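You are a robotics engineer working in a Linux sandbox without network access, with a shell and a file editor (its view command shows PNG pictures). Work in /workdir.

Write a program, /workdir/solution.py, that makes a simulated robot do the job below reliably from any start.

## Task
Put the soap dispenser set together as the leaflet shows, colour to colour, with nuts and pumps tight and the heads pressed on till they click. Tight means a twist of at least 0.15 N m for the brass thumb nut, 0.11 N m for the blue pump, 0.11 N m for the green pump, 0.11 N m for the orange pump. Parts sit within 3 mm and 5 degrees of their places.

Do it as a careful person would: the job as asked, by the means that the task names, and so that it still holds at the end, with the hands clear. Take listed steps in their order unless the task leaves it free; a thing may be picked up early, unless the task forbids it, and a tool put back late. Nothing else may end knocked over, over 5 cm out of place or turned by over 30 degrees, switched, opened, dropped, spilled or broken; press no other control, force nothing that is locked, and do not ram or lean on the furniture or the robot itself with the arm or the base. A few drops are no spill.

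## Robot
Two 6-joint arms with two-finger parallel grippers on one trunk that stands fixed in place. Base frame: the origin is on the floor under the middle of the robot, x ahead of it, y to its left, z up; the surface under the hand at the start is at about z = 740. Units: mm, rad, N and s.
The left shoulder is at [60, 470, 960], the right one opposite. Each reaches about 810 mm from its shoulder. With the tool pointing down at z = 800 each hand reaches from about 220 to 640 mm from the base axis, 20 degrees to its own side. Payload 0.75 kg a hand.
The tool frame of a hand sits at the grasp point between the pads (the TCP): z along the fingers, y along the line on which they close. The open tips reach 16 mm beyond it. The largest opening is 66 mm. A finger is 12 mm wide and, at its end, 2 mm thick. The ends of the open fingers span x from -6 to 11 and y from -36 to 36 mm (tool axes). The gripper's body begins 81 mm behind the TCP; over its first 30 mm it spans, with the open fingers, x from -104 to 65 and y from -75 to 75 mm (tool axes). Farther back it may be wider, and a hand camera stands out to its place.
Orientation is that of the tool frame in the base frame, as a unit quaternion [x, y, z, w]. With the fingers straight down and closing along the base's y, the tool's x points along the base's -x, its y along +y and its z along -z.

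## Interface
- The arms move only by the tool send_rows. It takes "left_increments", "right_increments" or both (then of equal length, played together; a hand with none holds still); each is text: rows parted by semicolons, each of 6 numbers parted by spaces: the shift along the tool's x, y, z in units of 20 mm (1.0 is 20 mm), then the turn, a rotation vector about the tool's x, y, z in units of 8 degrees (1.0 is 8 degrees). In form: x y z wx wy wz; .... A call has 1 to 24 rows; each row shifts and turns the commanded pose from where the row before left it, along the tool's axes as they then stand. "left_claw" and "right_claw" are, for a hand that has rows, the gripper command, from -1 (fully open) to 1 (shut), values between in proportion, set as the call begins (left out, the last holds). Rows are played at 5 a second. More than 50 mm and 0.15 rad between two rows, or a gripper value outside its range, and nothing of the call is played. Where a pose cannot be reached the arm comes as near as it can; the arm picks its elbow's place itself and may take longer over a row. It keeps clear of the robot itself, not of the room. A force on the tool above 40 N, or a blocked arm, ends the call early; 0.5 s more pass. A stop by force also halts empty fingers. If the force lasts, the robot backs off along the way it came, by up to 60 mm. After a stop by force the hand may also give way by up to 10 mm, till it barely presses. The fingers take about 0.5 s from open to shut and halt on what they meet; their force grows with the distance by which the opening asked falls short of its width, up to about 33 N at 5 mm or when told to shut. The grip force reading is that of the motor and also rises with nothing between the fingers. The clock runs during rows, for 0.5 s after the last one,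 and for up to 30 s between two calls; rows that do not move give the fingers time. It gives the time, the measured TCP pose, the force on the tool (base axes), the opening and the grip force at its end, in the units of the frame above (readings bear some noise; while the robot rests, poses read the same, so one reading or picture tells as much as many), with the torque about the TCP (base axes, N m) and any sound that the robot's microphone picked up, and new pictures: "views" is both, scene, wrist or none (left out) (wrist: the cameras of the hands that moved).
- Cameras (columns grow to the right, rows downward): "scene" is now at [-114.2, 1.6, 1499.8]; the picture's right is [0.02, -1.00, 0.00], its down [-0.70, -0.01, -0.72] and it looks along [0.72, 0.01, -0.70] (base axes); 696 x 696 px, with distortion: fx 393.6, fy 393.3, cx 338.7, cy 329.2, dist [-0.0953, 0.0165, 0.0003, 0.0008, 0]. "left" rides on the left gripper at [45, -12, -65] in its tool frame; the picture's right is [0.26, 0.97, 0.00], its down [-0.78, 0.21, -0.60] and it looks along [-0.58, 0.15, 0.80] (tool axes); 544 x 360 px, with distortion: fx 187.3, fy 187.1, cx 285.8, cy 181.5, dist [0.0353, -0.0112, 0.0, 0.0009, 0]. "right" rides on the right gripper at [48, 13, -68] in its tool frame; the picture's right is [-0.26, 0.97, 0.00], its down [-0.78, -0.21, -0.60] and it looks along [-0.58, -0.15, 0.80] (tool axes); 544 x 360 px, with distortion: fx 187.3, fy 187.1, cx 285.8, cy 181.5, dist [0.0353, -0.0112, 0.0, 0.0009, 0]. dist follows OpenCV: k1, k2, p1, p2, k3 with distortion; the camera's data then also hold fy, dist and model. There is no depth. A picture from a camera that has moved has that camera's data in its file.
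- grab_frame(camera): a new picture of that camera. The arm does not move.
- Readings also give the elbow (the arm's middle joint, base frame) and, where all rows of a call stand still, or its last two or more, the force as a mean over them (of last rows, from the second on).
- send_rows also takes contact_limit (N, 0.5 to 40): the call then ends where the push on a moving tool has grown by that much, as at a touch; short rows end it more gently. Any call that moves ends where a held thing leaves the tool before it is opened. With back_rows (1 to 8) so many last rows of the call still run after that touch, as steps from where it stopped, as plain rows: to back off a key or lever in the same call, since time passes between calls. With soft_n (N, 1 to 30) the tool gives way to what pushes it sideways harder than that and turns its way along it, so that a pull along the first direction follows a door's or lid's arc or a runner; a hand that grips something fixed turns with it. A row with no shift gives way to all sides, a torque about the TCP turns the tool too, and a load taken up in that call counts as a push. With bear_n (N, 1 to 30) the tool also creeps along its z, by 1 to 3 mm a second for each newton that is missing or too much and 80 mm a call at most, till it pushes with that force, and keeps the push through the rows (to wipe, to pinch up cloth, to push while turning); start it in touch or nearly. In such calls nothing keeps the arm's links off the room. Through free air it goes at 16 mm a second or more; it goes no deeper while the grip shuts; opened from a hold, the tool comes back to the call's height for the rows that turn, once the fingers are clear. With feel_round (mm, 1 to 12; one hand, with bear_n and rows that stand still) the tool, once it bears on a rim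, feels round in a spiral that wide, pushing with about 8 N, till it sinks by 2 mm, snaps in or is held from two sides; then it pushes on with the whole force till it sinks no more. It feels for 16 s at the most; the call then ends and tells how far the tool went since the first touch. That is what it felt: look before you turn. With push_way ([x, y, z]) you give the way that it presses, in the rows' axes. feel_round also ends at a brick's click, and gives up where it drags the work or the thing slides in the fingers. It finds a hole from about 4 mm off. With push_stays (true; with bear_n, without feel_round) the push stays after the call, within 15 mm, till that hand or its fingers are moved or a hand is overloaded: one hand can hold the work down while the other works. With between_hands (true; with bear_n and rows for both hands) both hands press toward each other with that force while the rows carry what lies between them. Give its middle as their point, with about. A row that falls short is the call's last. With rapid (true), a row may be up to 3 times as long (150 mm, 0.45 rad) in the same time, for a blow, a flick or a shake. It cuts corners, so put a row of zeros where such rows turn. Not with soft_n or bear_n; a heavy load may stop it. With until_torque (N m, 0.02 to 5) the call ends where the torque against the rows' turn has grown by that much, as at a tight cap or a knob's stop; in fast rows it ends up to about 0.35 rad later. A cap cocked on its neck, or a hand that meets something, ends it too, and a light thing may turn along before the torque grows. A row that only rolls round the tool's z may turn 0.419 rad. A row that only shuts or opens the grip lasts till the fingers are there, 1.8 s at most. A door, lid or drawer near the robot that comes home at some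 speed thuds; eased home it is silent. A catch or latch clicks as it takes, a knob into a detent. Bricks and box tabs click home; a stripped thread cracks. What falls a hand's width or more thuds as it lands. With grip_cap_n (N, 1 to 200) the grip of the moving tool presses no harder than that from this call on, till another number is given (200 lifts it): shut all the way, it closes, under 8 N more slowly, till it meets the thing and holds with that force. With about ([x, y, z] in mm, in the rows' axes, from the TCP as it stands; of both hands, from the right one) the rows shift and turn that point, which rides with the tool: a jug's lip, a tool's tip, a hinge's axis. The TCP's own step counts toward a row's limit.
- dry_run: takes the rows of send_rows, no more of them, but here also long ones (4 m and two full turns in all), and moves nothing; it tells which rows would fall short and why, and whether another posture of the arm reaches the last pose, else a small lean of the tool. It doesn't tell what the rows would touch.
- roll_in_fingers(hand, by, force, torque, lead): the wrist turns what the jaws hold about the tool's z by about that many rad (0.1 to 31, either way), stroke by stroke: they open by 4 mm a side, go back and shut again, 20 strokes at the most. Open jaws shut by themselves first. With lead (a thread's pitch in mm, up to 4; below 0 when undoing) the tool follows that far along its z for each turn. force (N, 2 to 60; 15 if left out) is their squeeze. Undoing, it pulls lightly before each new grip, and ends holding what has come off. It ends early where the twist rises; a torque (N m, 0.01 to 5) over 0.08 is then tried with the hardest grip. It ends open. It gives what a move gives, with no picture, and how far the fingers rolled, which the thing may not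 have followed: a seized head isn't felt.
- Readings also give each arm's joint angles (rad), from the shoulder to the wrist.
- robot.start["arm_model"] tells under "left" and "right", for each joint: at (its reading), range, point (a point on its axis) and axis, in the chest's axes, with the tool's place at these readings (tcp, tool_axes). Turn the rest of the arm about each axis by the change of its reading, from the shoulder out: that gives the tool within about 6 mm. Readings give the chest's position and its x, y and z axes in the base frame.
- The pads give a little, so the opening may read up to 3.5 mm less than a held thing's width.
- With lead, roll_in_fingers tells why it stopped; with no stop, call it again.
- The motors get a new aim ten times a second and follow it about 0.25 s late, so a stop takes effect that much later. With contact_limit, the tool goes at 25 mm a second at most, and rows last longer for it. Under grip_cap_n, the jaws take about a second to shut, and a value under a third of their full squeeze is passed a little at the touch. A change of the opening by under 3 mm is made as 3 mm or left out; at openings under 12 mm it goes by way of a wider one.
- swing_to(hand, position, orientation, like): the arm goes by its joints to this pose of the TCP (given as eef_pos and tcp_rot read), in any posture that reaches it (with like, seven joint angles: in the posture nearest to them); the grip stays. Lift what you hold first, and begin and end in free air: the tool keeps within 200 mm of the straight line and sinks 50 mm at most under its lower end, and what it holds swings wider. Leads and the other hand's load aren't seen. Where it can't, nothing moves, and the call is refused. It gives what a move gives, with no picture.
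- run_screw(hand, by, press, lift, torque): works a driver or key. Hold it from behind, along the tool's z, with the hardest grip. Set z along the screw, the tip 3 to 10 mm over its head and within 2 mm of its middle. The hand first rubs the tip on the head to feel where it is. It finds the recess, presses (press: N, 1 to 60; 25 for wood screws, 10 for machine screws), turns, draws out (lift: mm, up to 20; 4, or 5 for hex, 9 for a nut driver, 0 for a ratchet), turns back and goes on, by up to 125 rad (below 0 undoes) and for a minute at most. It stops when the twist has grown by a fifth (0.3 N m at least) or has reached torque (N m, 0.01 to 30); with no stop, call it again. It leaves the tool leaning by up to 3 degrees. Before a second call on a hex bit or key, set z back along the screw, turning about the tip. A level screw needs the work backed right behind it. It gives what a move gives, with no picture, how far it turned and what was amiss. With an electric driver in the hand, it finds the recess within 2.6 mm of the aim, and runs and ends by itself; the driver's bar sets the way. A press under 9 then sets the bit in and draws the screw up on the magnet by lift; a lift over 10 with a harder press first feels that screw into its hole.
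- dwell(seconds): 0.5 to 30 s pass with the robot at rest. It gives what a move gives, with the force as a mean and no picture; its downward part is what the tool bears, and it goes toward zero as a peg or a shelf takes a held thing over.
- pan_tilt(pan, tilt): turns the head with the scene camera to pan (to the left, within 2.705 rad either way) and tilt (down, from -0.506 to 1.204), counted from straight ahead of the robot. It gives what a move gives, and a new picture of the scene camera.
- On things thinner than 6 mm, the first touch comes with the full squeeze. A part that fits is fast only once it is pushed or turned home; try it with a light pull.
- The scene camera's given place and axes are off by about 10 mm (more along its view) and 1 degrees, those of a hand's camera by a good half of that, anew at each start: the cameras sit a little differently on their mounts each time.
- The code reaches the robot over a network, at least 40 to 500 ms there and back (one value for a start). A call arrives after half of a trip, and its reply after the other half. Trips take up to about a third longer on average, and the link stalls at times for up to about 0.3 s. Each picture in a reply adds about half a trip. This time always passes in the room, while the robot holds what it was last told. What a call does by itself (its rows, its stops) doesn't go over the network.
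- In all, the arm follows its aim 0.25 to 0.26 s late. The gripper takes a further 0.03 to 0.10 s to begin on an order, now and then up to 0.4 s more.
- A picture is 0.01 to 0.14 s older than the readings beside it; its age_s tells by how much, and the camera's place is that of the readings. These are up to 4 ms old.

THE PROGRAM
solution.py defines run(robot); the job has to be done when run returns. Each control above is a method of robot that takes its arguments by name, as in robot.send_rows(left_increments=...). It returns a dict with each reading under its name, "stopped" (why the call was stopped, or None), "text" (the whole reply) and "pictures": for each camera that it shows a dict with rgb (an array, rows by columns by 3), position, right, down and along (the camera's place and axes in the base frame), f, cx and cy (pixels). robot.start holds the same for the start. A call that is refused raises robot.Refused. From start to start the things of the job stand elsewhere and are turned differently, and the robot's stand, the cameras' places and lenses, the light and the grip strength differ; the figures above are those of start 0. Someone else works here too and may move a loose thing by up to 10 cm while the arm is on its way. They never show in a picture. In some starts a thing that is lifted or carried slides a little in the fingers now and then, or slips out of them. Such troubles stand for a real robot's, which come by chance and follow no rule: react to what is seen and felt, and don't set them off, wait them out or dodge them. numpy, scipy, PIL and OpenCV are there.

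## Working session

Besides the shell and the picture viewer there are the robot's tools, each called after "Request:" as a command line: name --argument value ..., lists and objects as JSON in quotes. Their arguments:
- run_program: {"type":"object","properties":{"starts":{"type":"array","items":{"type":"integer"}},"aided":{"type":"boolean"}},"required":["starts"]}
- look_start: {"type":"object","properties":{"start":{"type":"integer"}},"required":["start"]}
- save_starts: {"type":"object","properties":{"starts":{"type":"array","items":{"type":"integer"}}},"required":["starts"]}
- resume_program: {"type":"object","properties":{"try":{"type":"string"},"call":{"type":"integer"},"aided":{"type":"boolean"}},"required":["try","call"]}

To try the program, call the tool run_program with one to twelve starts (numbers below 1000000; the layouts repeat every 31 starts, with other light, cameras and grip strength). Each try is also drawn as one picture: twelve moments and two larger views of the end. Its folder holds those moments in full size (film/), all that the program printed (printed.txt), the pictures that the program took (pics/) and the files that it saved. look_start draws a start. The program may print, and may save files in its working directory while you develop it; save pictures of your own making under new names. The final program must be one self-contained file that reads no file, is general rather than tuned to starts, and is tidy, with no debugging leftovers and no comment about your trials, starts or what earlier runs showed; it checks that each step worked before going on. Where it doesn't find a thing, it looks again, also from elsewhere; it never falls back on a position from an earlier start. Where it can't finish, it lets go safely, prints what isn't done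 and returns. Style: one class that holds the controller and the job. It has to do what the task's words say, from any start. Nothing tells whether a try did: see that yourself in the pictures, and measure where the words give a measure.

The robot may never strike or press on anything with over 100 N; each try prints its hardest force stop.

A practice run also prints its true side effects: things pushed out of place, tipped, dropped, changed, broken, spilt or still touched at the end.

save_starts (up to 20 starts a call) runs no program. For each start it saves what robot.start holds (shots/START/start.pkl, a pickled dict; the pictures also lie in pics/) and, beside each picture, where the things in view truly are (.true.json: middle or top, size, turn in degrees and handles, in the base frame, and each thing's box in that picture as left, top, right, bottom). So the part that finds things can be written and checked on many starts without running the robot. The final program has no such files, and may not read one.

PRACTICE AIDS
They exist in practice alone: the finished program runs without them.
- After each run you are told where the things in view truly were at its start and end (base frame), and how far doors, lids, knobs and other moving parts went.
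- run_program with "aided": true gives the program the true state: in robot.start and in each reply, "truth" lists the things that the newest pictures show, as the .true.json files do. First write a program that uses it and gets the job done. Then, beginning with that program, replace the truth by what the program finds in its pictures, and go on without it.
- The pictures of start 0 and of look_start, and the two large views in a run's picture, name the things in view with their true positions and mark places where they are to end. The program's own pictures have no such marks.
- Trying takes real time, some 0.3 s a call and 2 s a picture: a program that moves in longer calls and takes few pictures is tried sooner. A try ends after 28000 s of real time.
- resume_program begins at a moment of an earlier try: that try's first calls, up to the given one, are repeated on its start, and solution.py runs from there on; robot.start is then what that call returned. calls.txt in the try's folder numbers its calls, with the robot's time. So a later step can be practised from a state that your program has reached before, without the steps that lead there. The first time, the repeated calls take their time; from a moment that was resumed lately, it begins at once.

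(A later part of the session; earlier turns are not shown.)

```bash
cd /workdir && cat src/e_motion* src/f_survey*
```

```text
# --------------------------------------------------------------- the program

STIFFNESS = np.array([72.0, 230, 260, 80, 90, 10.4])
SAG = np.array([0, 3.0, 2.15, 8, 8, 0]) / 1000
FRICTION = np.array([2.3, 3.8, 3.3, 3, 3.3, 2.6]) / 1000
FRICTION_UNDER_LOAD = 0.0015
ROW_UNITS = np.r_[[20.0] * 3, [np.radians(8)] * 3]
BAR_WEIGHT, FULL_GRIP = 2.8, 200
NO_PUSH = np.zeros(6)
ORDER = ([f"{colour} bottle" for colour in COLOURS[::-1]] + ["neck bar", "left nut", "right nut"]
         + [f"{colour} {kind}" for kind in ("pump", "head") for colour in COLOURS])

# Heights above its seat at which a part hovers, is stirred and has surely entered.
MOUTHS = {"bottle": (27, 15, 8), "bar": (29, 13.5, 6.5), "nut": (11, 5, 3), "pump": (15, 5, 5), "head": (8, 2, 0.7)}
# Heights of a pump above its seat with the tube's tip over the neck, past its rim, past the bar's level and deep inside,
# each with the share of a trial's offset that is kept there.
TUBE_LEVELS = {116: 1, 101: 1, 78: 1, 50: 0.5, 26: 0}
# The offsets at which the tube is tried, across and along the fingers' closing line; it is least sure across it.
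TUBE_TRIALS = ((0, 0), (8, 0), (-8, 0), (0, 7), (0, -7), (16, 0), (-16, 0), (9, 7), (-9, -7), (9, -7), (-9, 7), (24, 0), (-24, 0))
# How a part is stirred: the radius and rounds of a spiral, a turn, and the pushes (N) during it and after it.
Stir = namedtuple("Stir", "radius rounds turn push shove")
STIRS = {"bottle": Stir(2.0, 1, 0.04, 0, 0), "bar": Stir(1.2, 1, 0.008, 0, 0), "nut": Stir(2.5, 2, 0, 2.5, 3),
         "pump": Stir(1.8, 1, 0, 0, 0), "head": Stir(2.0, 1, 0, 2.5, 9)}
# Where a part enters by little, the top of its counterpart is felt first: how far aside, and how high above the seat.
RIMS = {"nut": (5.0, 6.0), "head": (6.0, 3.0)}
# A thread's travel and pitch, the grips (N) that run it down and tighten it, and the twist (N m) to reach.
THREADS = {"nut": Record(travel=6.5, pitch=1.0, light=12, firm=18, firmest=30, tight=0.2),
           "pump": Record(travel=4.4, pitch=3.0, light=9, firm=15, firmest=24, tight=0.15)}
SNUG, LONG_STROKE, SHORT_STROKE = 0.06, 3.3, 0.8
BOTTLE_PLAY = np.radians(5.5)
SNAP_TRAVEL, SNAP_FORCES, HOME_FORCE = 9.0, (25, 30, 35, 38), 20
# How far, and by how many degrees, a fixture may be dragged out of the way, and how far off it may be left.
DRAGS = {"pump holder": Record(distances=(35, 70, 110, 160), turns=(0, 20, -20, 40, -40), leeway=30),
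         "stand": Record(distances=(14, 26), turns=(0, 8, -8), leeway=38)}
# Heights at which a part that has got away may have come to lie: on the stand's base, on a bottle, on the bar.
LEDGES = (TABLE + 30, TABLE + 70, TABLE + 113)
CREEP = 10.0
Setback = RuntimeError


class Assembler:
    """Holds the controller, what is known of the table, and the job."""

    def __init__(self, robot):
        self.robot = robot
        self.reading = robot.start
        self.arms = {}
        for hand in HANDS:
            q = self.read_joints(hand)
            self.arms[hand] = Record(offset=np.zeros(6), mount=MOUNTS[hand], aim=q - SAG * gravity_torque(hand, q),
                                     goal=q, drag=np.zeros(6), push=np.zeros(6),
                                     held=None, grip=None, hold=None, sight=None, blocked=[])
        self.things, self.homes, self.area = {}, {}, None
        self.fitted, self.fast, self.done, self.lost = [], set(), [], set()
        self.sunk, self.dragged, self.searched = dict.fromkeys(ORDER, 0.0), {}, set()
        self.trying, self.failed = None, []
        self.floor = TABLE + 125

    # ---- moving the arms

    def read_joints(self, hand):
        """The motors' angles, refined by the finer reading of the tool's place."""
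        q = np.delete(np.array(self.reading[hand + "_joint angles"], float), 2)
        place = forward(hand, q)[:3, 3]
        J = jacobian(hand, q, place)[:3]
        return q + J.T @ np.linalg.solve(J @ J.T + 2e4 * np.eye(3), self.reading[hand + "_eef_pos"] - place)

    def joints(self, hand):
        return self.read_joints(hand) + self.arms[hand].offset

    def tool(self, hand):
        return forward(hand, self.joints(hand))

    def target(self, hand):
        return forward(hand, self.arms[hand].goal)

    def gap(self, hand):
        return float(self.reading[hand + "_finger_gap"])

    def note(self, reply):
        if "time" in reply:
            self.reading = reply
        return reply

    def command_for(self, hand, q):
        """The motors' aim that brings the soft joints to q, against weight, friction and the wanted push."""
        arm = self.arms[hand]
        wrench = arm.push + np.r_[0, 0, BAR_WEIGHT * (arm.held == "neck bar"), 0, 0, 0]
        torque = jacobian(hand, q, apply(forward(hand, q), PAD)).T @ (wrench * [0.001, 0.001, 0.001, 1, 1, 1])
        load = gravity_torque(hand, q)
        friction = FRICTION + FRICTION_UNDER_LOAD * np.abs(load - torque)
        return q - arm.offset - SAG * load + arm.drag * friction + torque / STIFFNESS

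    def note_stop(self, hand):
        """A stop leaves the motors aiming at about where the arm has got to; the next swing makes that exact."""
        arm = self.arms[hand]
        arm.goal, arm.drag, arm.push = self.joints(hand), np.zeros(6), np.zeros(6)
        arm.aim = self.command_for(hand, arm.goal)

    def send(self, hand, aims, **options):
        """Plays a list of the motors' aims; a stop is a setback, unless it is the one on torque that was asked for."""
        arm = self.arms[hand]
        poses = [forward(hand, aim) for aim in [arm.aim] + aims]
        rows = []
        for before, after in zip(poses, poses[1:]):
            step = to_vector(inverse(before) @ after)
            parts = int(max(np.linalg.norm(step[:3]) / 48, np.linalg.norm(step[3:]) / 0.145)) + 1
            marks = [between(before, after, k / parts) for k in range(parts + 1)]
            rows += [to_vector(inverse(a) @ b) / ROW_UNITS for a, b in zip(marks, marks[1:])]
        arm.aim = aims[-1]
        for first in range(0, len(rows), 24):
            text = "; ".join(" ".join(f"{value:.5f}" for value in row) for row in rows[first:first + 24])
            reply = self.note(self.robot.send_rows(**{hand + "_increments": text}, **options))
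            if reply["stopped"] or "out of reach" in reply["text"]:
                self.note_stop(hand)
                if "torque grew" in (reply["stopped"] or ""):
                    break
                raise Setback(f"the {hand} arm stopped: {reply['stopped'] or 'out of reach'}")
        return reply

    def play(self, hand, path, push=None, **options):
        """Moves through joint angles; a push (N and N m, base axes) is given for each of them or for the last."""
        arm = self.arms[hand]
        pushes = arm.push if push is None else np.array(push, float)
        if pushes.ndim == 1:
            pushes = np.linspace(arm.push, pushes, len(path) + 1)[1:]
        aims = []
        for q, arm.push in zip(path, pushes):
            arm.drag = np.clip(arm.drag + (q - arm.goal) / 0.0012, -1, 1)
            arm.goal = q
            aims.append(self.command_for(hand, q))
        return self.send(hand, aims, **options)

    def follow(self, hand, poses, **options):
        path = joint_path(hand, poses, self.arms[hand].goal, JOINT_SPARE)
        if path is None:
            raise Setback(f"the {hand} arm can't follow its way")
        return self.play(hand, path, **options)

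    def slide(self, hand, T, step=20.0, **options):
        """Moves the tool along a straight line."""
        return self.follow(hand, straight(self.target(hand), T, step), **options)

    def settle(self, hand):
        """Corrects what the soft joints fell short, by their readings; much of that means an obstacle."""
        arm = self.arms[hand]
        extra = np.zeros(6)
        for count in range(4):
            miss = np.linalg.norm((apply(self.target(hand), PAD) - apply(self.tool(hand), PAD)) * [1, 1, 0.6])
            if miss < 1.2 or count == 3:
                break
            short = arm.goal - self.joints(hand)
            extra = (extra + 0.5 * np.clip(short, -0.008, 0.008)) * (arm.drag * np.sign(short) > 0.9)
            arm.drag = np.clip(short / 0.002, -1, 1)
            self.send(hand, [self.command_for(hand, arm.goal) + extra])
        if miss > 5:
            raise Setback(f"something is in the {hand} hand's way")

    def swing(self, hand, q):
        """Goes by the joints, in shorter swings if need be; this also sets the commanded pose anew."""
        arm = self.arms[hand]
        length = np.abs((q - arm.goal) * SWEEP).max()
        if length < 1:
            arm.drag = np.clip((q - self.joints(hand)) / 0.002, -1, 1)
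            aim = self.command_for(hand, q)
            T = forward(hand, aim)
            try:
                reply = self.note(self.robot.swing_to(
                    hand=hand, position=T[:3, 3].tolist(), like=np.insert(aim, 2, 0).tolist(),
                    orientation=Rotation.from_matrix(T[:3, :3]).as_quat().tolist()))
            except self.robot.Refused as refusal:
                if length < 0.08:
                    raise Setback(f"the {hand} arm can't swing: {refusal}") from None
            else:
                arm.aim, arm.goal = aim, q
                if reply["stopped"]:
                    self.note_stop(hand)
                    raise Setback(f"the {hand} arm stopped: {reply['stopped']}")
                return
        halfway = [arm.goal + share * (q - arm.goal) for share in (0.5, 0.35, 0.65)]
        self.swing(hand, max(halfway, key=lambda stop: min(abs(stop[4]), 0.3)))
        self.swing(hand, q)

    def set_gap(self, hand, gap, rows=2, **options):
        claw = float(np.clip(1 - 2 * gap / OPEN, -1, 1))
        return self.send(hand, [self.arms[hand].aim] * rows, **{hand + "_claw": claw}, **options)

    def look(self, hand):
        """A new view of a hand's camera, with the fingers blanked out."""
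        arm = self.arms[hand]
        view = new_view(self.send(hand, [arm.aim], views="wrist")["pictures"][hand], arm.mount)
        paint(view.hidden, view, finger_ends(self.gap(hand)).pieces + finger_roots(self.gap(hand)), np.eye(4))
        view.hidden = cv2.dilate(view.hidden, np.ones((7, 7), np.uint8))
        view.hand, view.joints = hand, self.read_joints(hand)
        view.T = camera_pose(view, arm.offset, arm.mount)
        if self.gap(hand) > OPEN - 3:
            arm.sight = Record(K=view.K, lens=view.lens, hidden=view.hidden)
        if arm.held:
            self.measure_grip(hand, view)
        return view

    def measure_grip(self, hand, view):
        """Finds the held part in the fingers, and blanks it out of the view."""
        arm, tool = self.arms[hand], self.tool(hand)
        thing, hold = self.things[arm.held], arm.hold
        if self.is_empty(hand):
            raise Setback(f"the {arm.held} isn't in the fingers")
        if arm.held not in ORDER:
            return
        fit = fit_grip(view, thing.shape, tool, hold.grip, hold.swell, self.obstacles())
        hold.unseen = 0 if fit.share > 0.3 else hold.unseen + 1
        if not hold.unseen:
            arm.grip = inverse(tool) @ fit.T
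            if fit.slid or not hold.swell:
                hold.grip, hold.swell = arm.grip, (fit.swell, 0.4)
        thing.T = tool @ arm.grip
        covered = paint(np.zeros_like(view.hidden), view, thing.shape.pieces, thing.T)
        view.hidden = view.hidden | cv2.dilate(covered, np.ones((7, 7), np.uint8))

    def is_empty(self, hand):
        return self.gap(hand) < max(self.arms[hand].hold.move.width - 8, 0.8)

    def obstacles(self, *left_out):
        """What stands on the table, but for what a hand holds and the names that are left out."""
        held = [arm.held for arm in self.arms.values()]
        return [thing for name, thing in self.things.items() if name not in held and name not in left_out]

    def balls(self, hand):
        """The hand with what it holds."""
        arm = self.arms[hand]
        balls = hand_balls(round(self.gap(hand)))
        return np.vstack([balls, carried(self.things[arm.held].shape, arm.grip)]) if arm.held else balls

    def withdraw(self, hand):
        """Draws the hand, with what it holds, out into the open; not in a direction in which that has just failed."""
        arm, T = self.arms[hand], self.target(hand)
        ways = [way for way in (ways_up(T) if arm.held else ways_back(T))
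                if all(unit(way[-1]) @ tried < 0.97 for tried in arm.blocked)]
        way = next(filter(None, (way_out(hand, arm.goal, self.balls(hand), self.obstacles(), ways, tolerance)
                                 for tolerance in (1, 4, 10, 40))), None)
        if way is None:
            arm.blocked = []
            return self.swing(hand, raised(hand, arm.goal, STANDOFF))
        arm.blocked.append(unit((way.stops[-1] - T)[:3, 3]))
        for stop in way.stops:
            self.slide(hand, stop, 10)
        arm.blocked = []

    def swing_clear(self, hand, q):
        """Swings to joint angles by a way that is free, if need be after drawing back."""
        for count in range(2):
            if count:
                self.withdraw(hand)
            way = route(hand, self.arms[hand].goal, q, self.balls(hand), self.obstacles(), self.floor)
            for stop in way or ():
                self.swing(hand, stop)
            if way:
                return
        raise Setback(f"the {hand} arm has no free way")

    def park(self, hand):
        if np.abs(self.arms[hand].goal - PARKED).max() > 0.1:
            self.swing_clear(hand, PARKED)

    def travel(self, hand, q):
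        """Goes to joint angles, with the other arm out of the way."""
        self.park(OTHER[hand])
        self.swing_clear(hand, q)

    # ---- finding the stand, calibrating and surveying

    def find_stand(self):
        """Finds the stand roughly with the head's camera."""
        for pan, tilt in ((0, 0.85), (0.3, 0.75), (-0.3, 0.75)):
            picture = self.note(self.robot.pan_tilt(pan=pan, tilt=tilt))["pictures"]["scene"]
            axes = np.array([picture[name] for name in ("right", "down", "along")]).T
            view = new_view(picture, pose(axes, picture["position"]), near=False)
            fit = find_plate([view], STAND, TABLE, *WORKSPACE)
            if fit.share > 0.4:
                self.things["stand"] = Record(shape=STAND, T=fit.T)
                self.things["leaflet"] = Record(shape=LEAFLET, T=find_leaflet([view], fit.T))
                return
        raise Setback("the stand is not to be seen")

    def view_stand(self, hand, count=10):
        """Views of the stand from postures that differ as much as they can, each with the stand's edges in it."""
        stand = self.things["stand"].T
        target = apply(stand, (0, -40 * MIRROR[hand], 30))
        poses = aimed_at(target, 215, range(-180, 180, 20), (5, 20, 35, 50), range(-180, 180, 45))
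        q, cost = rate(hand, poses, hand_balls(OPEN), self.obstacles(), self.floor, least=25)
        q, poses = q[cost < 3], poses[cost < 3]
        marks = np.c_[q * [5, 3, 3, 0.8, 1.5, 0.7], 3 * poses[:, :2, 2]]
        chosen = [np.argmax(np.linalg.norm(marks - marks.mean(0), axis=1))]
        while len(chosen) < count:
            chosen.append(np.argmax(np.linalg.norm(marks[:, None] - marks[chosen], axis=2).min(1)))
        views = []
        for view in self.tour(hand, q[chosen]):
            rough = max((fit_shape([view], STAND, lambda x: nudged(T, x), (12, 12, 12, 0.05, 0.05, 0.05), (9, 6, 4, 3, 2))
                         for T in plate_guesses([view], STAND, TABLE, stand[:2, 3], (70, 70))), key=lambda fit: fit.share)
            view.match = match_edges(view, STAND, rough.T, 2) if rough.share > 0.35 else None
            views.append(view)
        return views

    def tour(self, hand, stops):
        """Views from postures, the nearest one next; those that can't be got at are left out."""
        stops = list(stops)
        while stops:
            q = stops.pop(np.argmin([np.abs((q - self.arms[hand].goal) * SWEEP).sum() for q in stops]))
            try:
                self.travel(hand, q)
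            except Setback:
                continue
            yield self.look(hand)

    def calibrate(self, views):
        """Fits both arms' joint offsets and camera mounts, and the stand's pose, to views of the stand."""
        first = self.things["stand"].T
        fingers = {hand: match_fingers([view for view in views if view.hand == hand], MOUNTS[hand]) for hand in HANDS}

        def unpack(x):
            return ({hand: (x[at:at + 6], nudged(MOUNTS[hand], x[at + 6:at + 12])) for hand, at in zip(HANDS, (3, 15))},
                    nudged(first, np.r_[x[:2], 0, 0, 0, x[2]]))

        def gaps(x):
            arms, stand = unpack(x)
            return np.concatenate([edge_gaps(view.match, inverse(camera_pose(view, *arms[view.hand])) @ stand)
                                   for view in views if view.match]
                                  + [edge_gaps(fingers[hand], inverse(arms[hand][1])) for hand in HANDS])

        spread = np.r_[25, 25, 0.03, np.tile([0.018, 0.008, 0.008, 0.05, 0.03, 0.035, 6, 5, 6, 0.008, 0.008, 0.008], 2)]
        x = zero = np.zeros(len(spread))
        for tolerance, reach in ((30, 0), (8, 0), (3, 4), (1.5, 2), (1.0, 2), (0.8, 0)):
            x = robust_fit(gaps, x, zero, spread, tolerance)
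            arms, stand = unpack(x)
            for view in views if reach else ():
                view.T = camera_pose(view, *arms[view.hand])
                view.match = match_edges(view, STAND, stand, reach)
        for hand, arm in self.arms.items():
            arm.goal = arm.goal - arm.offset + arms[hand][0]
            arm.offset, arm.mount = arms[hand]
        leaflet = self.things["leaflet"]
        self.things["stand"].T, leaflet.T = stand, stand @ inverse(first) @ leaflet.T
        return min(fit_level([view for view in views if view.hand == hand], STAND, stand, reaches=(2,)).share
                   for hand in HANDS)

    def view_table(self, hand, cells, count, distances=(190, 230)):
        """Views that between them show points on the table from near by, from above and more than once."""
        sight = self.arms[hand].sight
        poses = []
        for spot in cells[np.linspace(0, len(cells) - 1, min(len(cells), 14)).astype(int)]:
            toward = np.degrees(np.arctan2(*(spot - SHOULDER[hand])[1::-1]))
            poses += [aimed_at(spot, distance, toward + np.array([0, 30, -30]), range(0, 61, 15),
                               (0, 60, -60, 120, -120, 160, -160)) for distance in distances]
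        poses = np.vstack(poses)
        q, cost = rate(hand, poses, hand_balls(OPEN), self.obstacles(), self.floor, least=25)
        able = np.argsort(cost)[:min(np.isfinite(cost).sum(), 700)]
        quality = np.zeros((len(able), len(cells)))
        tall = [thing for thing in self.obstacles() if thing.shape.high[2] > 100]
        for row, T in zip(quality, poses[able]):
            sight.T = T @ self.arms[hand].mount
            rays = sight.T[:3, 3] - cells
            distance = np.linalg.norm(rays, axis=1)
            shown = in_sight(sight, project(sight, cells), 20) & (rays @ sight.T[:3, 2] < 0)
            shown[shown] = unobstructed(sight, cells[shown], tall, 8)
            row[:] = shown * np.clip(2 - distance / 280, 0, 1) * np.minimum(1.2 * rays[:, 2] / distance, 1)
        need, stops = np.ones(len(cells)), []
        for _ in range(min(count, len(able))):
            best = np.argmax(quality @ need / (1 + 0.04 * cost[able]))
            stops.append(q[able[best]])
            need *= 1 - 0.65 * quality[best]
            quality[np.linalg.norm(poses[able, :3, 3] - poses[able[best], :3, 3], axis=1) < 30] *= 0.5
        return list(self.tour(hand, stops))

    def view_area(self, centre, reach, count):
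        """Views of a stretch of the table, each empty hand taking its own side."""
        cells = level_grid(centre, reach, TABLE + 12, 40).reshape(-1, 3)
        views = []
        for hand in [hand for hand in HANDS if not self.arms[hand].held]:
            side = cells if self.arms[OTHER[hand]].held else cells[MIRROR[hand] * cells[:, 1] < 30]
            if len(side) > len(cells) / 4:
                self.set_gap(hand, OPEN)
                views += self.view_table(hand, side, count)
        return views

    def place(self, name, T):
        """Notes where a thing is; what is fitted to the stand goes with it."""
        motion = T @ inverse(self.things[name].T)
        self.things[name].T = T
        for other in self.fitted if name == "stand" else ():
            self.things[other].T = motion @ self.things[other].T

    def locate(self, name, views, centre, reach, floors=(None,)):
        """Finds a thing in views of a stretch of the table, a part also on floors above it; False if it doesn't show."""
        shape, others = SHAPES[name], self.obstacles(name, *self.lost)
        if shape.kind in RESTING and shape is not BAR:
            fit = max(filter(None, (find_part(views, shape, others, centre, reach, floor) for floor in floors)),
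                      key=lambda fit: fit.score, default=None)
            found = fit is not None and fit.score > (0.4 if floors[0] else 0.3)
        else:
            heights = (TABLE + REST.high[2], TABLE) if shape is BAR else (TABLE,)
            fit = max((find_plate(views, shape, height, centre, reach, others) for height in heights),
                      key=lambda fit: fit.share)
            found = fit.share > 0.35
        if found:
            self.things.setdefault(name, Record(shape=shape, T=fit.T))
            self.place(name, fit.T)
        return found

    def is_on_seat(self, name, views):
        """Whether a part that was last seen by its seat is there still, seated or perched on the mouth."""
        if name not in ORDER or not self.homes or self.support_of(name) not in ["stand"] + self.fitted:
            return False
        thing, seat = self.things[name], self.seat_of(name)
        if np.linalg.norm((thing.T - seat)[:2, 3]) > 40:
            return False
        last, views = thing.T, best_views(views, apply(seat, thing.shape.middle), 4)
        turn = heading(inverse(seat) @ last) if thing.shape.kind == "head" else 0
        thing.T = seat @ pose(rot_z(turn), -self.sunk[name] * UP)
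        if views and self.sits(name, views):
            self.fitted += [name] * (name not in self.fitted)
            thing.T = self.upright(name)
            return True
        thing.T = last
        if name in self.fitted:
            self.fitted.remove(name)
            self.fast.discard(name)
        return bool(views) and self.refit(name, views, (5, 5, 8, 0.15, 0.15, 0.15), 0.55).seen

    def search(self, name):
        """Looks for a thing where it was last seen, then all over the table, and also on top of other things."""
        areas = [(*WORKSPACE, 11), (WORKSPACE[0], np.add(WORKSPACE[1], 40), 14)]
        if name in self.things:
            thing = self.things[name]
            areas.insert(0, (apply(thing.T, thing.shape.middle)[:2], (130, 130), 5))
        views = []
        self.floor = TABLE + SHAPES[name].high[2]
        for centre, reach, count in areas:
            views += self.view_area(centre, reach, count)
            if views and (self.is_on_seat(name, views) or self.locate(name, views, centre, reach)
                          or (count > 5 and self.locate(name, views, centre, reach, LEDGES))):
                self.lost.discard(name)
                self.searched.add(name)
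                self.floor = TABLE
                return
        raise Setback(f"the {name} is not to be found")

    def survey(self):
        """Calibrates the arms and finds all things on the table."""
        for hand in HANDS:
            self.set_gap(hand, OPEN)
            self.park(hand)
        self.find_stand()
        views = []
        for hand in HANDS:
            views += self.view_stand(hand)
        if self.calibrate(views) < 0.4:
            raise Setback("the arms and the stand don't agree")
        views += self.view_area(*WORKSPACE, 11)
        self.things["leaflet"].T = find_leaflet(views, self.things["stand"].T)
        missing = [name for name in list(SHAPES)[1:] if not self.locate(name, views, *WORKSPACE)]
        toppled = [name for name, thing in self.things.items() if lean(thing.T) > 45 and thing.shape.kind != "pump"]
        for name in missing + toppled:
            self.search(name)
        self.things["rest"] = Record(shape=REST, T=shifted(self.things["neck bar"].T, -REST.high[2] * UP))
        self.things["left nut"], self.things["right nut"] = sorted(
            (self.things["left nut"], self.things["right nut"]), key=lambda nut: -nut.T[1, 3])
        self.homes = {name: thing.T for name, thing in self.things.items()}
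        self.area = ConvexHull([apply(thing.T, thing.shape.middle)[:2] for thing in self.obstacles("leaflet")]).equations
        self.floor = TABLE
```

```bash
cd /workdir && cat src/g_handling*
```

```text
    # ---- taking things up and putting them down

    def refit(self, name, views, spread=None, least=0.35):
        """Fits a thing anew to views from near by; the fit says whether it is seen about where it was thought to be."""
        thing = self.things[name]
        if spread is None and (thing.shape.kind not in RESTING or thing.shape is BAR):
            spread = (4, 4, 0.8, 0.002, 0.002, 0.02)
        T = thing.T
        if name in self.fitted:
            T = self.upright(name)
        elif thing.shape.kind not in RESTING:
            T = pose(rot_z(heading(T)), np.r_[T[:2, 3], TABLE])
        parts = [part for part in ORDER[:4] if name == "stand" and part in self.fitted and part not in self.lost]
        shape, blockers = stand_with(*parts) if parts else thing.shape, self.obstacles(name, *self.lost, *parts)

        def fit_from(start):
            return fit_part(views, shape, start, spread, reaches=(9, 6, 4, 3, 2), blockers=blockers)

        fit = fit_from(T)
        if name == "stand" and 0.1 < fit.share < 0.5:
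            rivals = [fit_from(nudged(T, np.r_[way, 0, 0, turn])) for way in ring(8, 8, 0, sides=6) for turn in (0.025, -0.025)]
            fit = max([fit] + rivals, key=lambda rival: rival.share + 0.12 * (rival is fit))
        fit.seen = fit.share > least
        if fit.seen:
            self.place(name, fit.T)
        return fit

    def upright(self, name):
        """The pose of a fitted part, level and at the height that its seat gives it."""
        T = self.things[name].T
        return pose(rot_z(heading(T)), np.r_[T[:2, 3], self.seat_of(name)[2, 3] - self.sunk[name]])

    def glimpse(self, name, views):
        """Refits a thing, and first the stand if it is fitted to that."""
        if name not in self.fitted:
            return self.refit(name, views)
        stand, fit = self.refit("stand", views), self.refit(name, views, (2, 2, 2, 0.01, 0.01, 0.1))
        fit.absent = stand.absent
        return fit

    def sight(self, name, views):
        """Refits a thing that has to be there.

        The stand may be hidden once it has been looked for; a part that has stirred may have toppled.
        """
        fit = self.glimpse(name, views)
        if name in ["stand"] + self.fitted:
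            there = fit.seen or ("stand" in self.searched and not fit.absent)
        else:
            stirred = name in ORDER and (fit.share < 0.55 or np.linalg.norm(fit.x[:3]) > 6)
            there = fit.seen and not (stirred and name not in self.searched)
        if not there:
            self.lost.update([name] + ["stand"] * (name in self.fitted))
            raise Setback(f"the {name} isn't as it was")

    def peek(self, hand, name, view):
        """A view from a little aside, where the held part hides less of a thing."""
        thing, T = self.things[name], self.target(hand)

        def shown(way):
            moved = Record(**{**vars(view), "T": shifted(view.T, way)})
            return len(outline(moved, thing.shape, thing.T, self.obstacles(name))[0])

        for way in sorted(ring(65, 65, 10, sides=8), key=shown, reverse=True):
            if way_out(hand, self.arms[hand].goal, self.balls(hand), self.obstacles(), [[way]]):
                self.slide(hand, shifted(T, way), 12)
                view = self.look(hand)
                self.slide(hand, T, 12)
                break
        return view

    def ranked(self, moves):
        """Moves from the best to the worst; those like one that has gone wrong cost more."""
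        for move in moves:
            move.cost += 3 * sum(move.hand == bad.hand and np.abs(move.q - bad.q).max() < 0.35 for bad in self.failed)
        return sorted(moves, key=lambda move: move.cost)

    def reach_for(self, name, move):
        """Brings the open hand round a thing, correcting by sight."""
        hand, thing, self.trying = move.hand, self.things[name], move
        self.set_gap(hand, move.opening)
        self.travel(hand, move.entry.q)
        views = [self.look(hand)]
        self.sight(name, views)
        for stop in move.entry.stops[-2::-1]:
            self.slide(hand, thing.T @ inverse(move.T) @ stop, 10)
            views.append(self.look(hand))
            self.sight(name, views)
        for other, neighbour in self.things.items():
            near = np.linalg.norm(apply(neighbour.T, neighbour.shape.corners) - thing.T[:3, 3], axis=1).min() < 110
            if near and other not in (name, "leaflet", *self.fitted) and name not in self.fitted:
                self.refit(other, views, least=0.5)
        way = straight(self.target(hand), thing.T @ move.grasp, 8)
        if clearance(hand_balls(move.opening), np.array(way), self.obstacles()).min() < 0.3:
            raise Setback(f"there is no room to take the {name} that way")
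        self.follow(hand, way)
        self.settle(hand)

    def take(self, name, move):
        """Grips a thing and measures how it sits in the fingers."""
        hand, arm, thing = move.hand, self.arms[move.hand], self.things[name]
        self.reach_for(name, move)
        self.set_gap(hand, 0, grip_cap_n=FULL_GRIP)
        arm.held, arm.grip = name, inverse(self.tool(hand)) @ thing.T
        arm.grip[1, 3] -= apply(arm.grip, apply(move.grasp, PAD))[1]
        arm.hold = Record(move=move, grip=arm.grip, swell=None, unseen=0)
        return self.look(hand)

    def pick_up(self, name, move):
        self.take(name, move)
        self.withdraw(move.hand)
        self.look(move.hand)

    def let_go(self, hand):
        """Takes the strain off the arm and opens the fingers."""
        arm = self.arms[hand]
        self.place(arm.held, self.tool(hand) @ arm.grip)
        arm.held = None
        self.play(hand, [self.joints(hand)] * 2, push=NO_PUSH)
        self.set_gap(hand, arm.hold.move.opening)

    def look_at_hold(self, hand, grip):
        """A new view; it is a setback if the held part has slipped far from a grip, or can't be made out any more."""
        view, arm = self.look(hand), self.arms[hand]
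        if arm.hold.unseen > 1 and arm.hold.move.fits and len(self.failed) < 3:
            arm.hold.move.fits = False
            raise Setback(f"the {arm.held} can't be made out in the fingers")
        slip = to_vector(pose(None, -PAD) @ arm.grip @ inverse(grip) @ pose(None, PAD))
        if np.linalg.norm(slip[:3]) > 7 or np.linalg.norm(slip[3:]) > 0.2:
            raise Setback(f"the {arm.held} has slipped in the fingers")
        return view

    def hold_table(self, hand, grip):
        """A grip of the held part, as a table of grasps."""
        arm = self.arms[hand]
        row = Record(**{**vars(arm.hold.move), "pose": inverse(grip), "cost": 0})
        return table_of(self.things[arm.held].shape.kind, [row])

    def stopover(self, hand, later=None):
        """The best way to lay the held part down, to be taken up anew or later on.

        A pump that is held by its tube droops, and is righted by the table.
        """
        arm = self.arms[hand]
        thing, things, taken = self.things[arm.held], self.obstacles(), arm.hold.move
        hold = self.hold_table(hand, inverse(taken.grasp) if taken.width < 5 else arm.grip)
        if thing.shape is BAR:
            places = [(0, self.homes[arm.held])]
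        else:
            places = free_places(thing.shape, taken.T, things + (later or []), self.area)
        fittings = fitting_costs(thing.shape, self.goals(arm.held), later or things)
        stops = stopovers(thing.shape, places, [(hand, hold, 0)], fittings, later or things)
        return first_free(self.ranked(put_moves(hand, hold, stops, things, 40, DETOUR)), thing.shape, things)

    def lay_down(self, hand, move):
        """Lays the held part down; with no move for it, back where it was taken from."""
        arm = self.arms[hand]
        move = self.trying = move or arm.hold.move
        name, thing, grip = arm.held, self.things[arm.held], arm.grip
        self.travel(hand, move.lift.q)
        self.look_at_hold(hand, grip)
        tool = move.T @ move.grasp
        floor, lowest = (apply(T, thing.shape.corners)[:, 2].min() for T in (move.T, tool @ arm.grip))
        with suppress(Setback):
            for stop in move.lift.stops[-2::-1]:
                self.slide(hand, stop, 10)
            self.slide(hand, shifted(tool, (np.clip(max(floor, TABLE) - lowest, -5, 8) - 1.5) * UP), 6)
        if np.linalg.norm((self.tool(hand) - tool)[:3, 3]) > 25:
            raise Setback(f"the {name} can't be laid down there")
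        self.let_go(hand)
        thing.T = move.T
        self.lost.add(name)
        self.withdraw(hand)
        self.search(name)

    # ---- fitting the parts

    def support_of(self, name):
        colour, kind = name.split()
        return {"pump": colour + " bottle", "head": colour + " pump"}.get(kind, "stand")

    def seat_of(self, name):
        """Where a part sits before it is tightened or pressed; pumps and heads go by what bears them."""
        seat = self.things["stand"].T @ pose(None, (0, *SEATS[name]))
        support = self.support_of(name)
        if support in self.fitted:
            bearer = self.things[support]
            seat[:2, 3] = apply(bearer.T, (0, 0, bearer.shape.high[2]))[:2]
        return seat

    def goals(self, name):
        """The poses in which a part may be seated, each with a cost. A head can be turned to the front afterwards."""
        seat = self.seat_of(name)
        if SHAPES[name].kind != "head":
            return [(0, seat)]
        return [(abs(turn) / 150 + 1.5 * (turn != 0), seat @ pose(rot_z(np.radians(180 + turn)))) for turn in range(-180, 180, 30)]

    def fitting(self, hand):
        """The best way to bring the held part down onto its seat."""
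        name = self.arms[hand].held
        hold, lift = self.hold_table(hand, self.arms[hand].grip), LIFT[SHAPES[name].kind]
        for move in self.ranked(put_moves(hand, hold, self.goals(name), self.obstacles(), lift, hold.fitting)):
            tool = forward(hand, move.q)
            move.rise = joint_path(hand, straight(tool, shifted(tool, (lift + 10) * UP), 15), move.q)
            if move.rise:
                return move
        return None

    def seated(self, hand):
        """The tool's pose with the held part on its seat."""
        arm = self.arms[hand]
        return self.seat_of(arm.held) @ arm.hold.on_seat @ inverse(arm.grip)

    def off_seat(self, hand):
        """How far the held part is from its seat."""
        return ((self.tool(hand) - self.seated(hand)) @ self.arms[hand].grip)[:3, 3]

    def peck(self, hand, goal, mouth, stir):
        """Lifts the tool, lowers it toward a goal, stirs, and lowers it on."""
        hover, stirred, entered = mouth
        start, above = self.target(hand), shifted(goal, hover * UP)
        stops = [start, shifted(start, max(above[2, 3] - start[2, 3], 0) * UP), above, shifted(goal, stirred * UP)]
        poses = [T for a, b, step in zip(stops, stops[1:], (6, 8, 3)) for T in straight(a, b, step)]
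        pushes = [0] * len(poses)
        for a in np.arange(1, 8 * stir.rounds + 1) * np.pi / 4:
            aside = stir.radius * min(a / (1.5 + 9 * (stir.rounds - 1)), 1) * np.array([np.cos(a), np.sin(a), 0])
            poses.append(shifted(turned_about(stops[-1], apply(goal, PAD), stir.turn * np.sin(2 * a)), aside))
            pushes.append(stir.push)
        poses += [stops[-1]] * 2 if stir.shove else straight(stops[-1], shifted(goal, min(entered - 3, stirred) * UP), 3)
        pushes += [stir.shove] * (len(poses) - len(pushes))
        self.follow(hand, poses, push=np.outer(pushes, [0, 0, -1, 0, 0, 0]))

    def hover(self, hand, height):
        """Holds the part over its seat and looks at both."""
        arm = self.arms[hand]
        self.slide(hand, shifted(self.seated(hand), height * UP), 8, push=NO_PUSH)
        arm.hold.views = arm.hold.views[-2:] + [self.look_at_hold(hand, arm.hold.planned)]
        self.glimpse(self.support_of(arm.held), arm.hold.views)

    def lower_tube(self, hand):
        """Feels for the neck with a pump's tube, which is only in it if nothing stops it or holds it aside."""
        top, across = max(TUBE_LEVELS), self.target(hand)[:3, 1] * [1, 1, 0]
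        for count, (ahead, aside) in enumerate(TUBE_TRIALS):
            if count % 3 == 0:
                self.hover(hand, top)
            trial = ahead * np.cross(across, UP) + aside * across
            for height, share in TUBE_LEVELS.items():
                aim = height * UP + share * trial
                self.slide(hand, shifted(self.seated(hand), aim), 5)
                miss = self.off_seat(hand) - aim
                if height < top and (miss[2] > 4.5 or np.linalg.norm(miss) > 6):
                    self.slide(hand, shifted(self.seated(hand), trial + top * UP), 8)
                    break
            else:
                return
        raise Setback("the tube doesn't find the neck")

    def enter(self, hand):
        """Feels for the mouth that the held part has to pass, along a widening spiral, and sets the part home."""
        arm = self.arms[hand]
        kind = SHAPES[arm.held].kind
        mouth, stir = MOUTHS[kind], STIRS[kind]
        hover, stirred, entered = mouth
        for count in range(15):
            if count % 4 == 0:
                self.hover(hand, hover)
            if count % 4 == 0 and kind in RIMS:
                aside, top = RIMS[kind]
                goal = self.seated(hand)
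                self.peck(hand, shifted(goal, aside * (-1) ** (count // 4) * goal[:3, 1]), mouth, stir._replace(rounds=0))
                arm.hold.on_seat[2, 3] = np.clip(arm.hold.on_seat[2, 3] + self.off_seat(hand)[2] - top, -3.5, 4.5)
            way = np.array([np.cos(2.4 * count), np.sin(2.4 * count), 0])
            self.peck(hand, shifted(self.seated(hand), np.sqrt(count) * way), mouth, stir)
            if entered < self.off_seat(hand)[2] < stirred and not stir.shove:
                self.slide(hand, shifted(self.seated(hand), self.off_seat(hand) * [1, 1, 0] + (entered - 5) * UP), 4)
            if self.off_seat(hand)[2] < entered:
                break
        else:
            raise Setback(f"the {arm.held} doesn't go in")
        for _ in range(3):
            self.slide(hand, shifted(self.seated(hand), self.off_seat(hand) * [1, 1, 0] - 2.5 * UP), 4, push=NO_PUSH)
            if self.off_seat(hand)[2] < 2:
                break
            self.peck(hand, self.target(hand), (0, 0, 3), stir)

    def seat(self, name, move):
        """Sets the held part on its counterpart, by sight and by feel. A head stays in the fingers to be pressed on."""
        hand, arm, kind, self.trying = move.hand, self.arms[move.hand], SHAPES[name].kind, move
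        hold, support = arm.hold, self.support_of(name)
        spin = pose(rot_z(heading(inverse(self.seat_of(name)) @ move.T)))
        hold.on_seat, hold.planned = spin.copy(), arm.grip
        self.travel(hand, move.rise[-1])
        hold.views = [self.look_at_hold(hand, hold.planned)]
        if kind == "bar" or not self.glimpse(support, hold.views).seen:
            hold.views.append(self.peek(hand, support, hold.views[0]))
            self.sight(support, hold.views)
        try:
            if kind == "pump":
                self.lower_tube(hand)
            self.enter(hand)
        except Setback:
            self.lost.add("stand")
            rise = forward(hand, move.rise[-1])[2, 3] - self.target(hand)[2, 3]
            self.slide(hand, shifted(self.target(hand), rise * UP), 8, push=NO_PUSH)
            raise
        self.fitted.append(name)
        self.things[name].T, self.sunk[name] = self.seat_of(name) @ spin, 0.0
        if kind != "head" or move.width != TURNED_WIDTH[kind] or lean(self.tool(hand)) < 115:
            self.let_go(hand)
            self.things[name].T = self.seat_of(name) @ spin
            self.leave(hand, name)

    def sits(self, name, views, least=0.4):
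        """Whether a part is seen to sit upright in its place."""
        self.refit("stand", views)
        fit = self.refit(name, views, (2, 2, 4, 0.03, 0.03, 0.1), least)
        off = fit.T[:3, 3] - self.seat_of(name)[:3, 3] + self.sunk[name] * UP
        highest = max(MOUTHS[SHAPES[name].kind][2], 5)
        return fit.seen and np.abs(off[:2]).max() < 6 and -8 < off[2] < highest and lean(fit.T) < 6

    def leave(self, hand, name):
        """Draws the open hand back from a fitted part, and checks that it sits right."""
        self.withdraw(hand)
        if not self.sits(name, [self.look(hand)], 0.5):
            self.lost.update((name, "stand"))
            raise Setback(f"the {name} doesn't seem to sit right")
        self.things[name].T = self.upright(name)

    # ---- turning and pressing

    def swing_round(self, hand, axis, angle, step=0.14, **options):
        """Turns the tool about the vertical through a point, and tells how far it got."""
        start = self.target(hand)
        turns = np.linspace(0, angle, int(abs(angle) / step) + 2)[1:]
        self.follow(hand, [turned_about(start, axis, turn) for turn in turns], **options)
        return angle / 2 + wrap(heading(self.target(hand) @ inverse(start)) - angle / 2)

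    def best_turn(self, name, angles):
        thing, things = self.things[name], self.obstacles(name)
        move = first_free(self.ranked(turn_moves(thing.shape, thing.T, angles, things)), thing.shape, things, False)
        if move is None:
            raise Setback(f"no hand can turn the {name}")
        return move

    def tighten(self, name):
        """Runs a nut or pump down with a light grip till it is snug, then turns it firmly till it twice holds the twist."""
        thing, thread = self.things[name], THREADS[SHAPES[name].kind]
        move = self.best_turn(name, [-LONG_STROKE])
        hand, firm = move.hand, thread.firm
        snug, proofs, turned = False, 0, 0.0
        self.reach_for(name, move)
        while turned < 4 * np.pi * thread.travel / thread.pitch + 6 * SHORT_STROKE:
            self.centre_on(name, move)
            self.set_gap(hand, 0, grip_cap_n=firm if snug else thread.light)
            gap = self.gap(hand)
            if gap < move.width - 6:
                self.lost.update((name, "stand"))
                raise Setback(f"the fingers miss the {name}")
            angle = self.swing_round(hand, thing.T[:3, 3], max(move.angle, -SHORT_STROKE) if snug else move.angle,
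                                     SHORT_STROKE / 23.5 if snug else 0.14, until_torque=thread.tight if snug else SNUG)
            stopped, turned = bool(self.reading["stopped"]), turned - angle
            self.sunk[name] = min(self.sunk[name] - angle * thread.pitch / (2 * np.pi), thread.travel)
            far_down = self.sunk[name] > 0.8 * thread.travel
            held = stopped or (far_down and self.gap(hand) < gap - 1.2)
            if snug and not stopped:
                firm = min(1.25 * firm, thread.firmest)
            proofs = proofs + held if snug else 0
            snug = held or (snug and far_down)
            self.set_gap(hand, move.opening)
            if stopped:
                self.swing(hand, self.joints(hand))
            if proofs == 2:
                if self.sunk[name] < thread.travel / 3 and not self.failed:
                    raise Setback(f"the {name} stops too early")
                self.fast.add(name)
                self.sunk[name] = thread.travel
                return self.leave(hand, name)
            self.swing_round(hand, thing.T[:3, 3], -angle)
        raise Setback(f"the {name} doesn't get tight")

    def centre_on(self, name, move):
        """Sets the open hand on a part's axis, a little toward where the stand began, so that it doesn't wander."""
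        hand, thing = move.hand, self.things[name]
        self.glimpse(name, [self.look(hand)])
        thing.T = pose(move.T[:3, :3], self.upright(name)[:3, 3])
        home = apply(self.homes["stand"], (0, *SEATS[name])) - thing.T[:3, 3]
        self.slide(hand, shifted(thing.T @ move.grasp, np.clip(0.25 * home, -2, 2) * [1, 1, 0]), 5)

    def askew(self, name):
        """The turn that brings a head's spout to the front."""
        return wrap(heading(self.things["stand"].T) + np.pi - heading(self.things[name].T))

    def press_on(self, name):
        """Presses a seated head down till it clicks, in the grip that it came in or in a new one."""
        for _ in range(3):
            if not self.holder_of(name):
                self.take(name, self.best_turn(name, [0.2, -0.2]))
            hand = self.holder_of(name)
            if any(self.press(hand, force) for force in SNAP_FORCES):
                self.fast.add(name)
                self.sunk[name] = SNAP_TRAVEL
            self.swing(hand, self.joints(hand))
            self.let_go(hand)
            self.leave(hand, name)
            if name in self.fast:
                return
        raise Setback(f"the {name} doesn't click")

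    def face_front(self, name):
        """Turns a head's spout to the front, and presses it right down, where it can't stand askew.

        The bottle goes along as far as its play in the well lets it. So the last turns take it to the end of that play,
        and from there to the middle.
        """
        thing = self.things[name]
        for _ in range(7):
            angle = self.askew(name)
            ways = [way + np.sign(way) * 2 * BOTTLE_PLAY for way in (angle, angle - 2 * np.pi * np.sign(angle))]
            move = self.best_turn(name, ways)
            hand = move.hand
            self.take(name, move)
            self.swing_round(hand, thing.T[:3, 3], move.angle)
            self.refit("stand", [self.look(hand)])
            near = abs(self.askew(name)) < 0.3
            if near:
                self.press(hand, HOME_FORCE)
                side = np.sign(self.askew(name))
                for beyond in (-1.3 * side * BOTTLE_PLAY, side * BOTTLE_PLAY, 0):
                    self.swing_round(hand, thing.T[:3, 3], self.askew(name) + beyond, 0.04)
                    self.refit("stand", [self.look(hand)])
            self.let_go(hand)
            self.leave(hand, name)
            if near and abs(self.askew(name)) < np.radians(3):
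                return
        raise Setback(f"the {name} doesn't face the front")

    def press(self, hand, force):
        """Presses straight down and eases off again in one move; True if that made a click."""
        pushes = np.outer([0.2, 0.4, 0.6, 0.7, 0.8, 0.9, 1, 1, 1, 0.8, 0.6, 0.4, 0.2, 0, 0], [0, 0, -force, 0, 0, 0])
        down = joint_path(hand, [shifted(self.tool(hand), -3 * UP)], self.arms[hand].goal)
        try:
            self.play(hand, down * len(pushes), push=pushes)
        except Setback as setback:
            print(setback)
        return "snap" in self.reading["text"]
```

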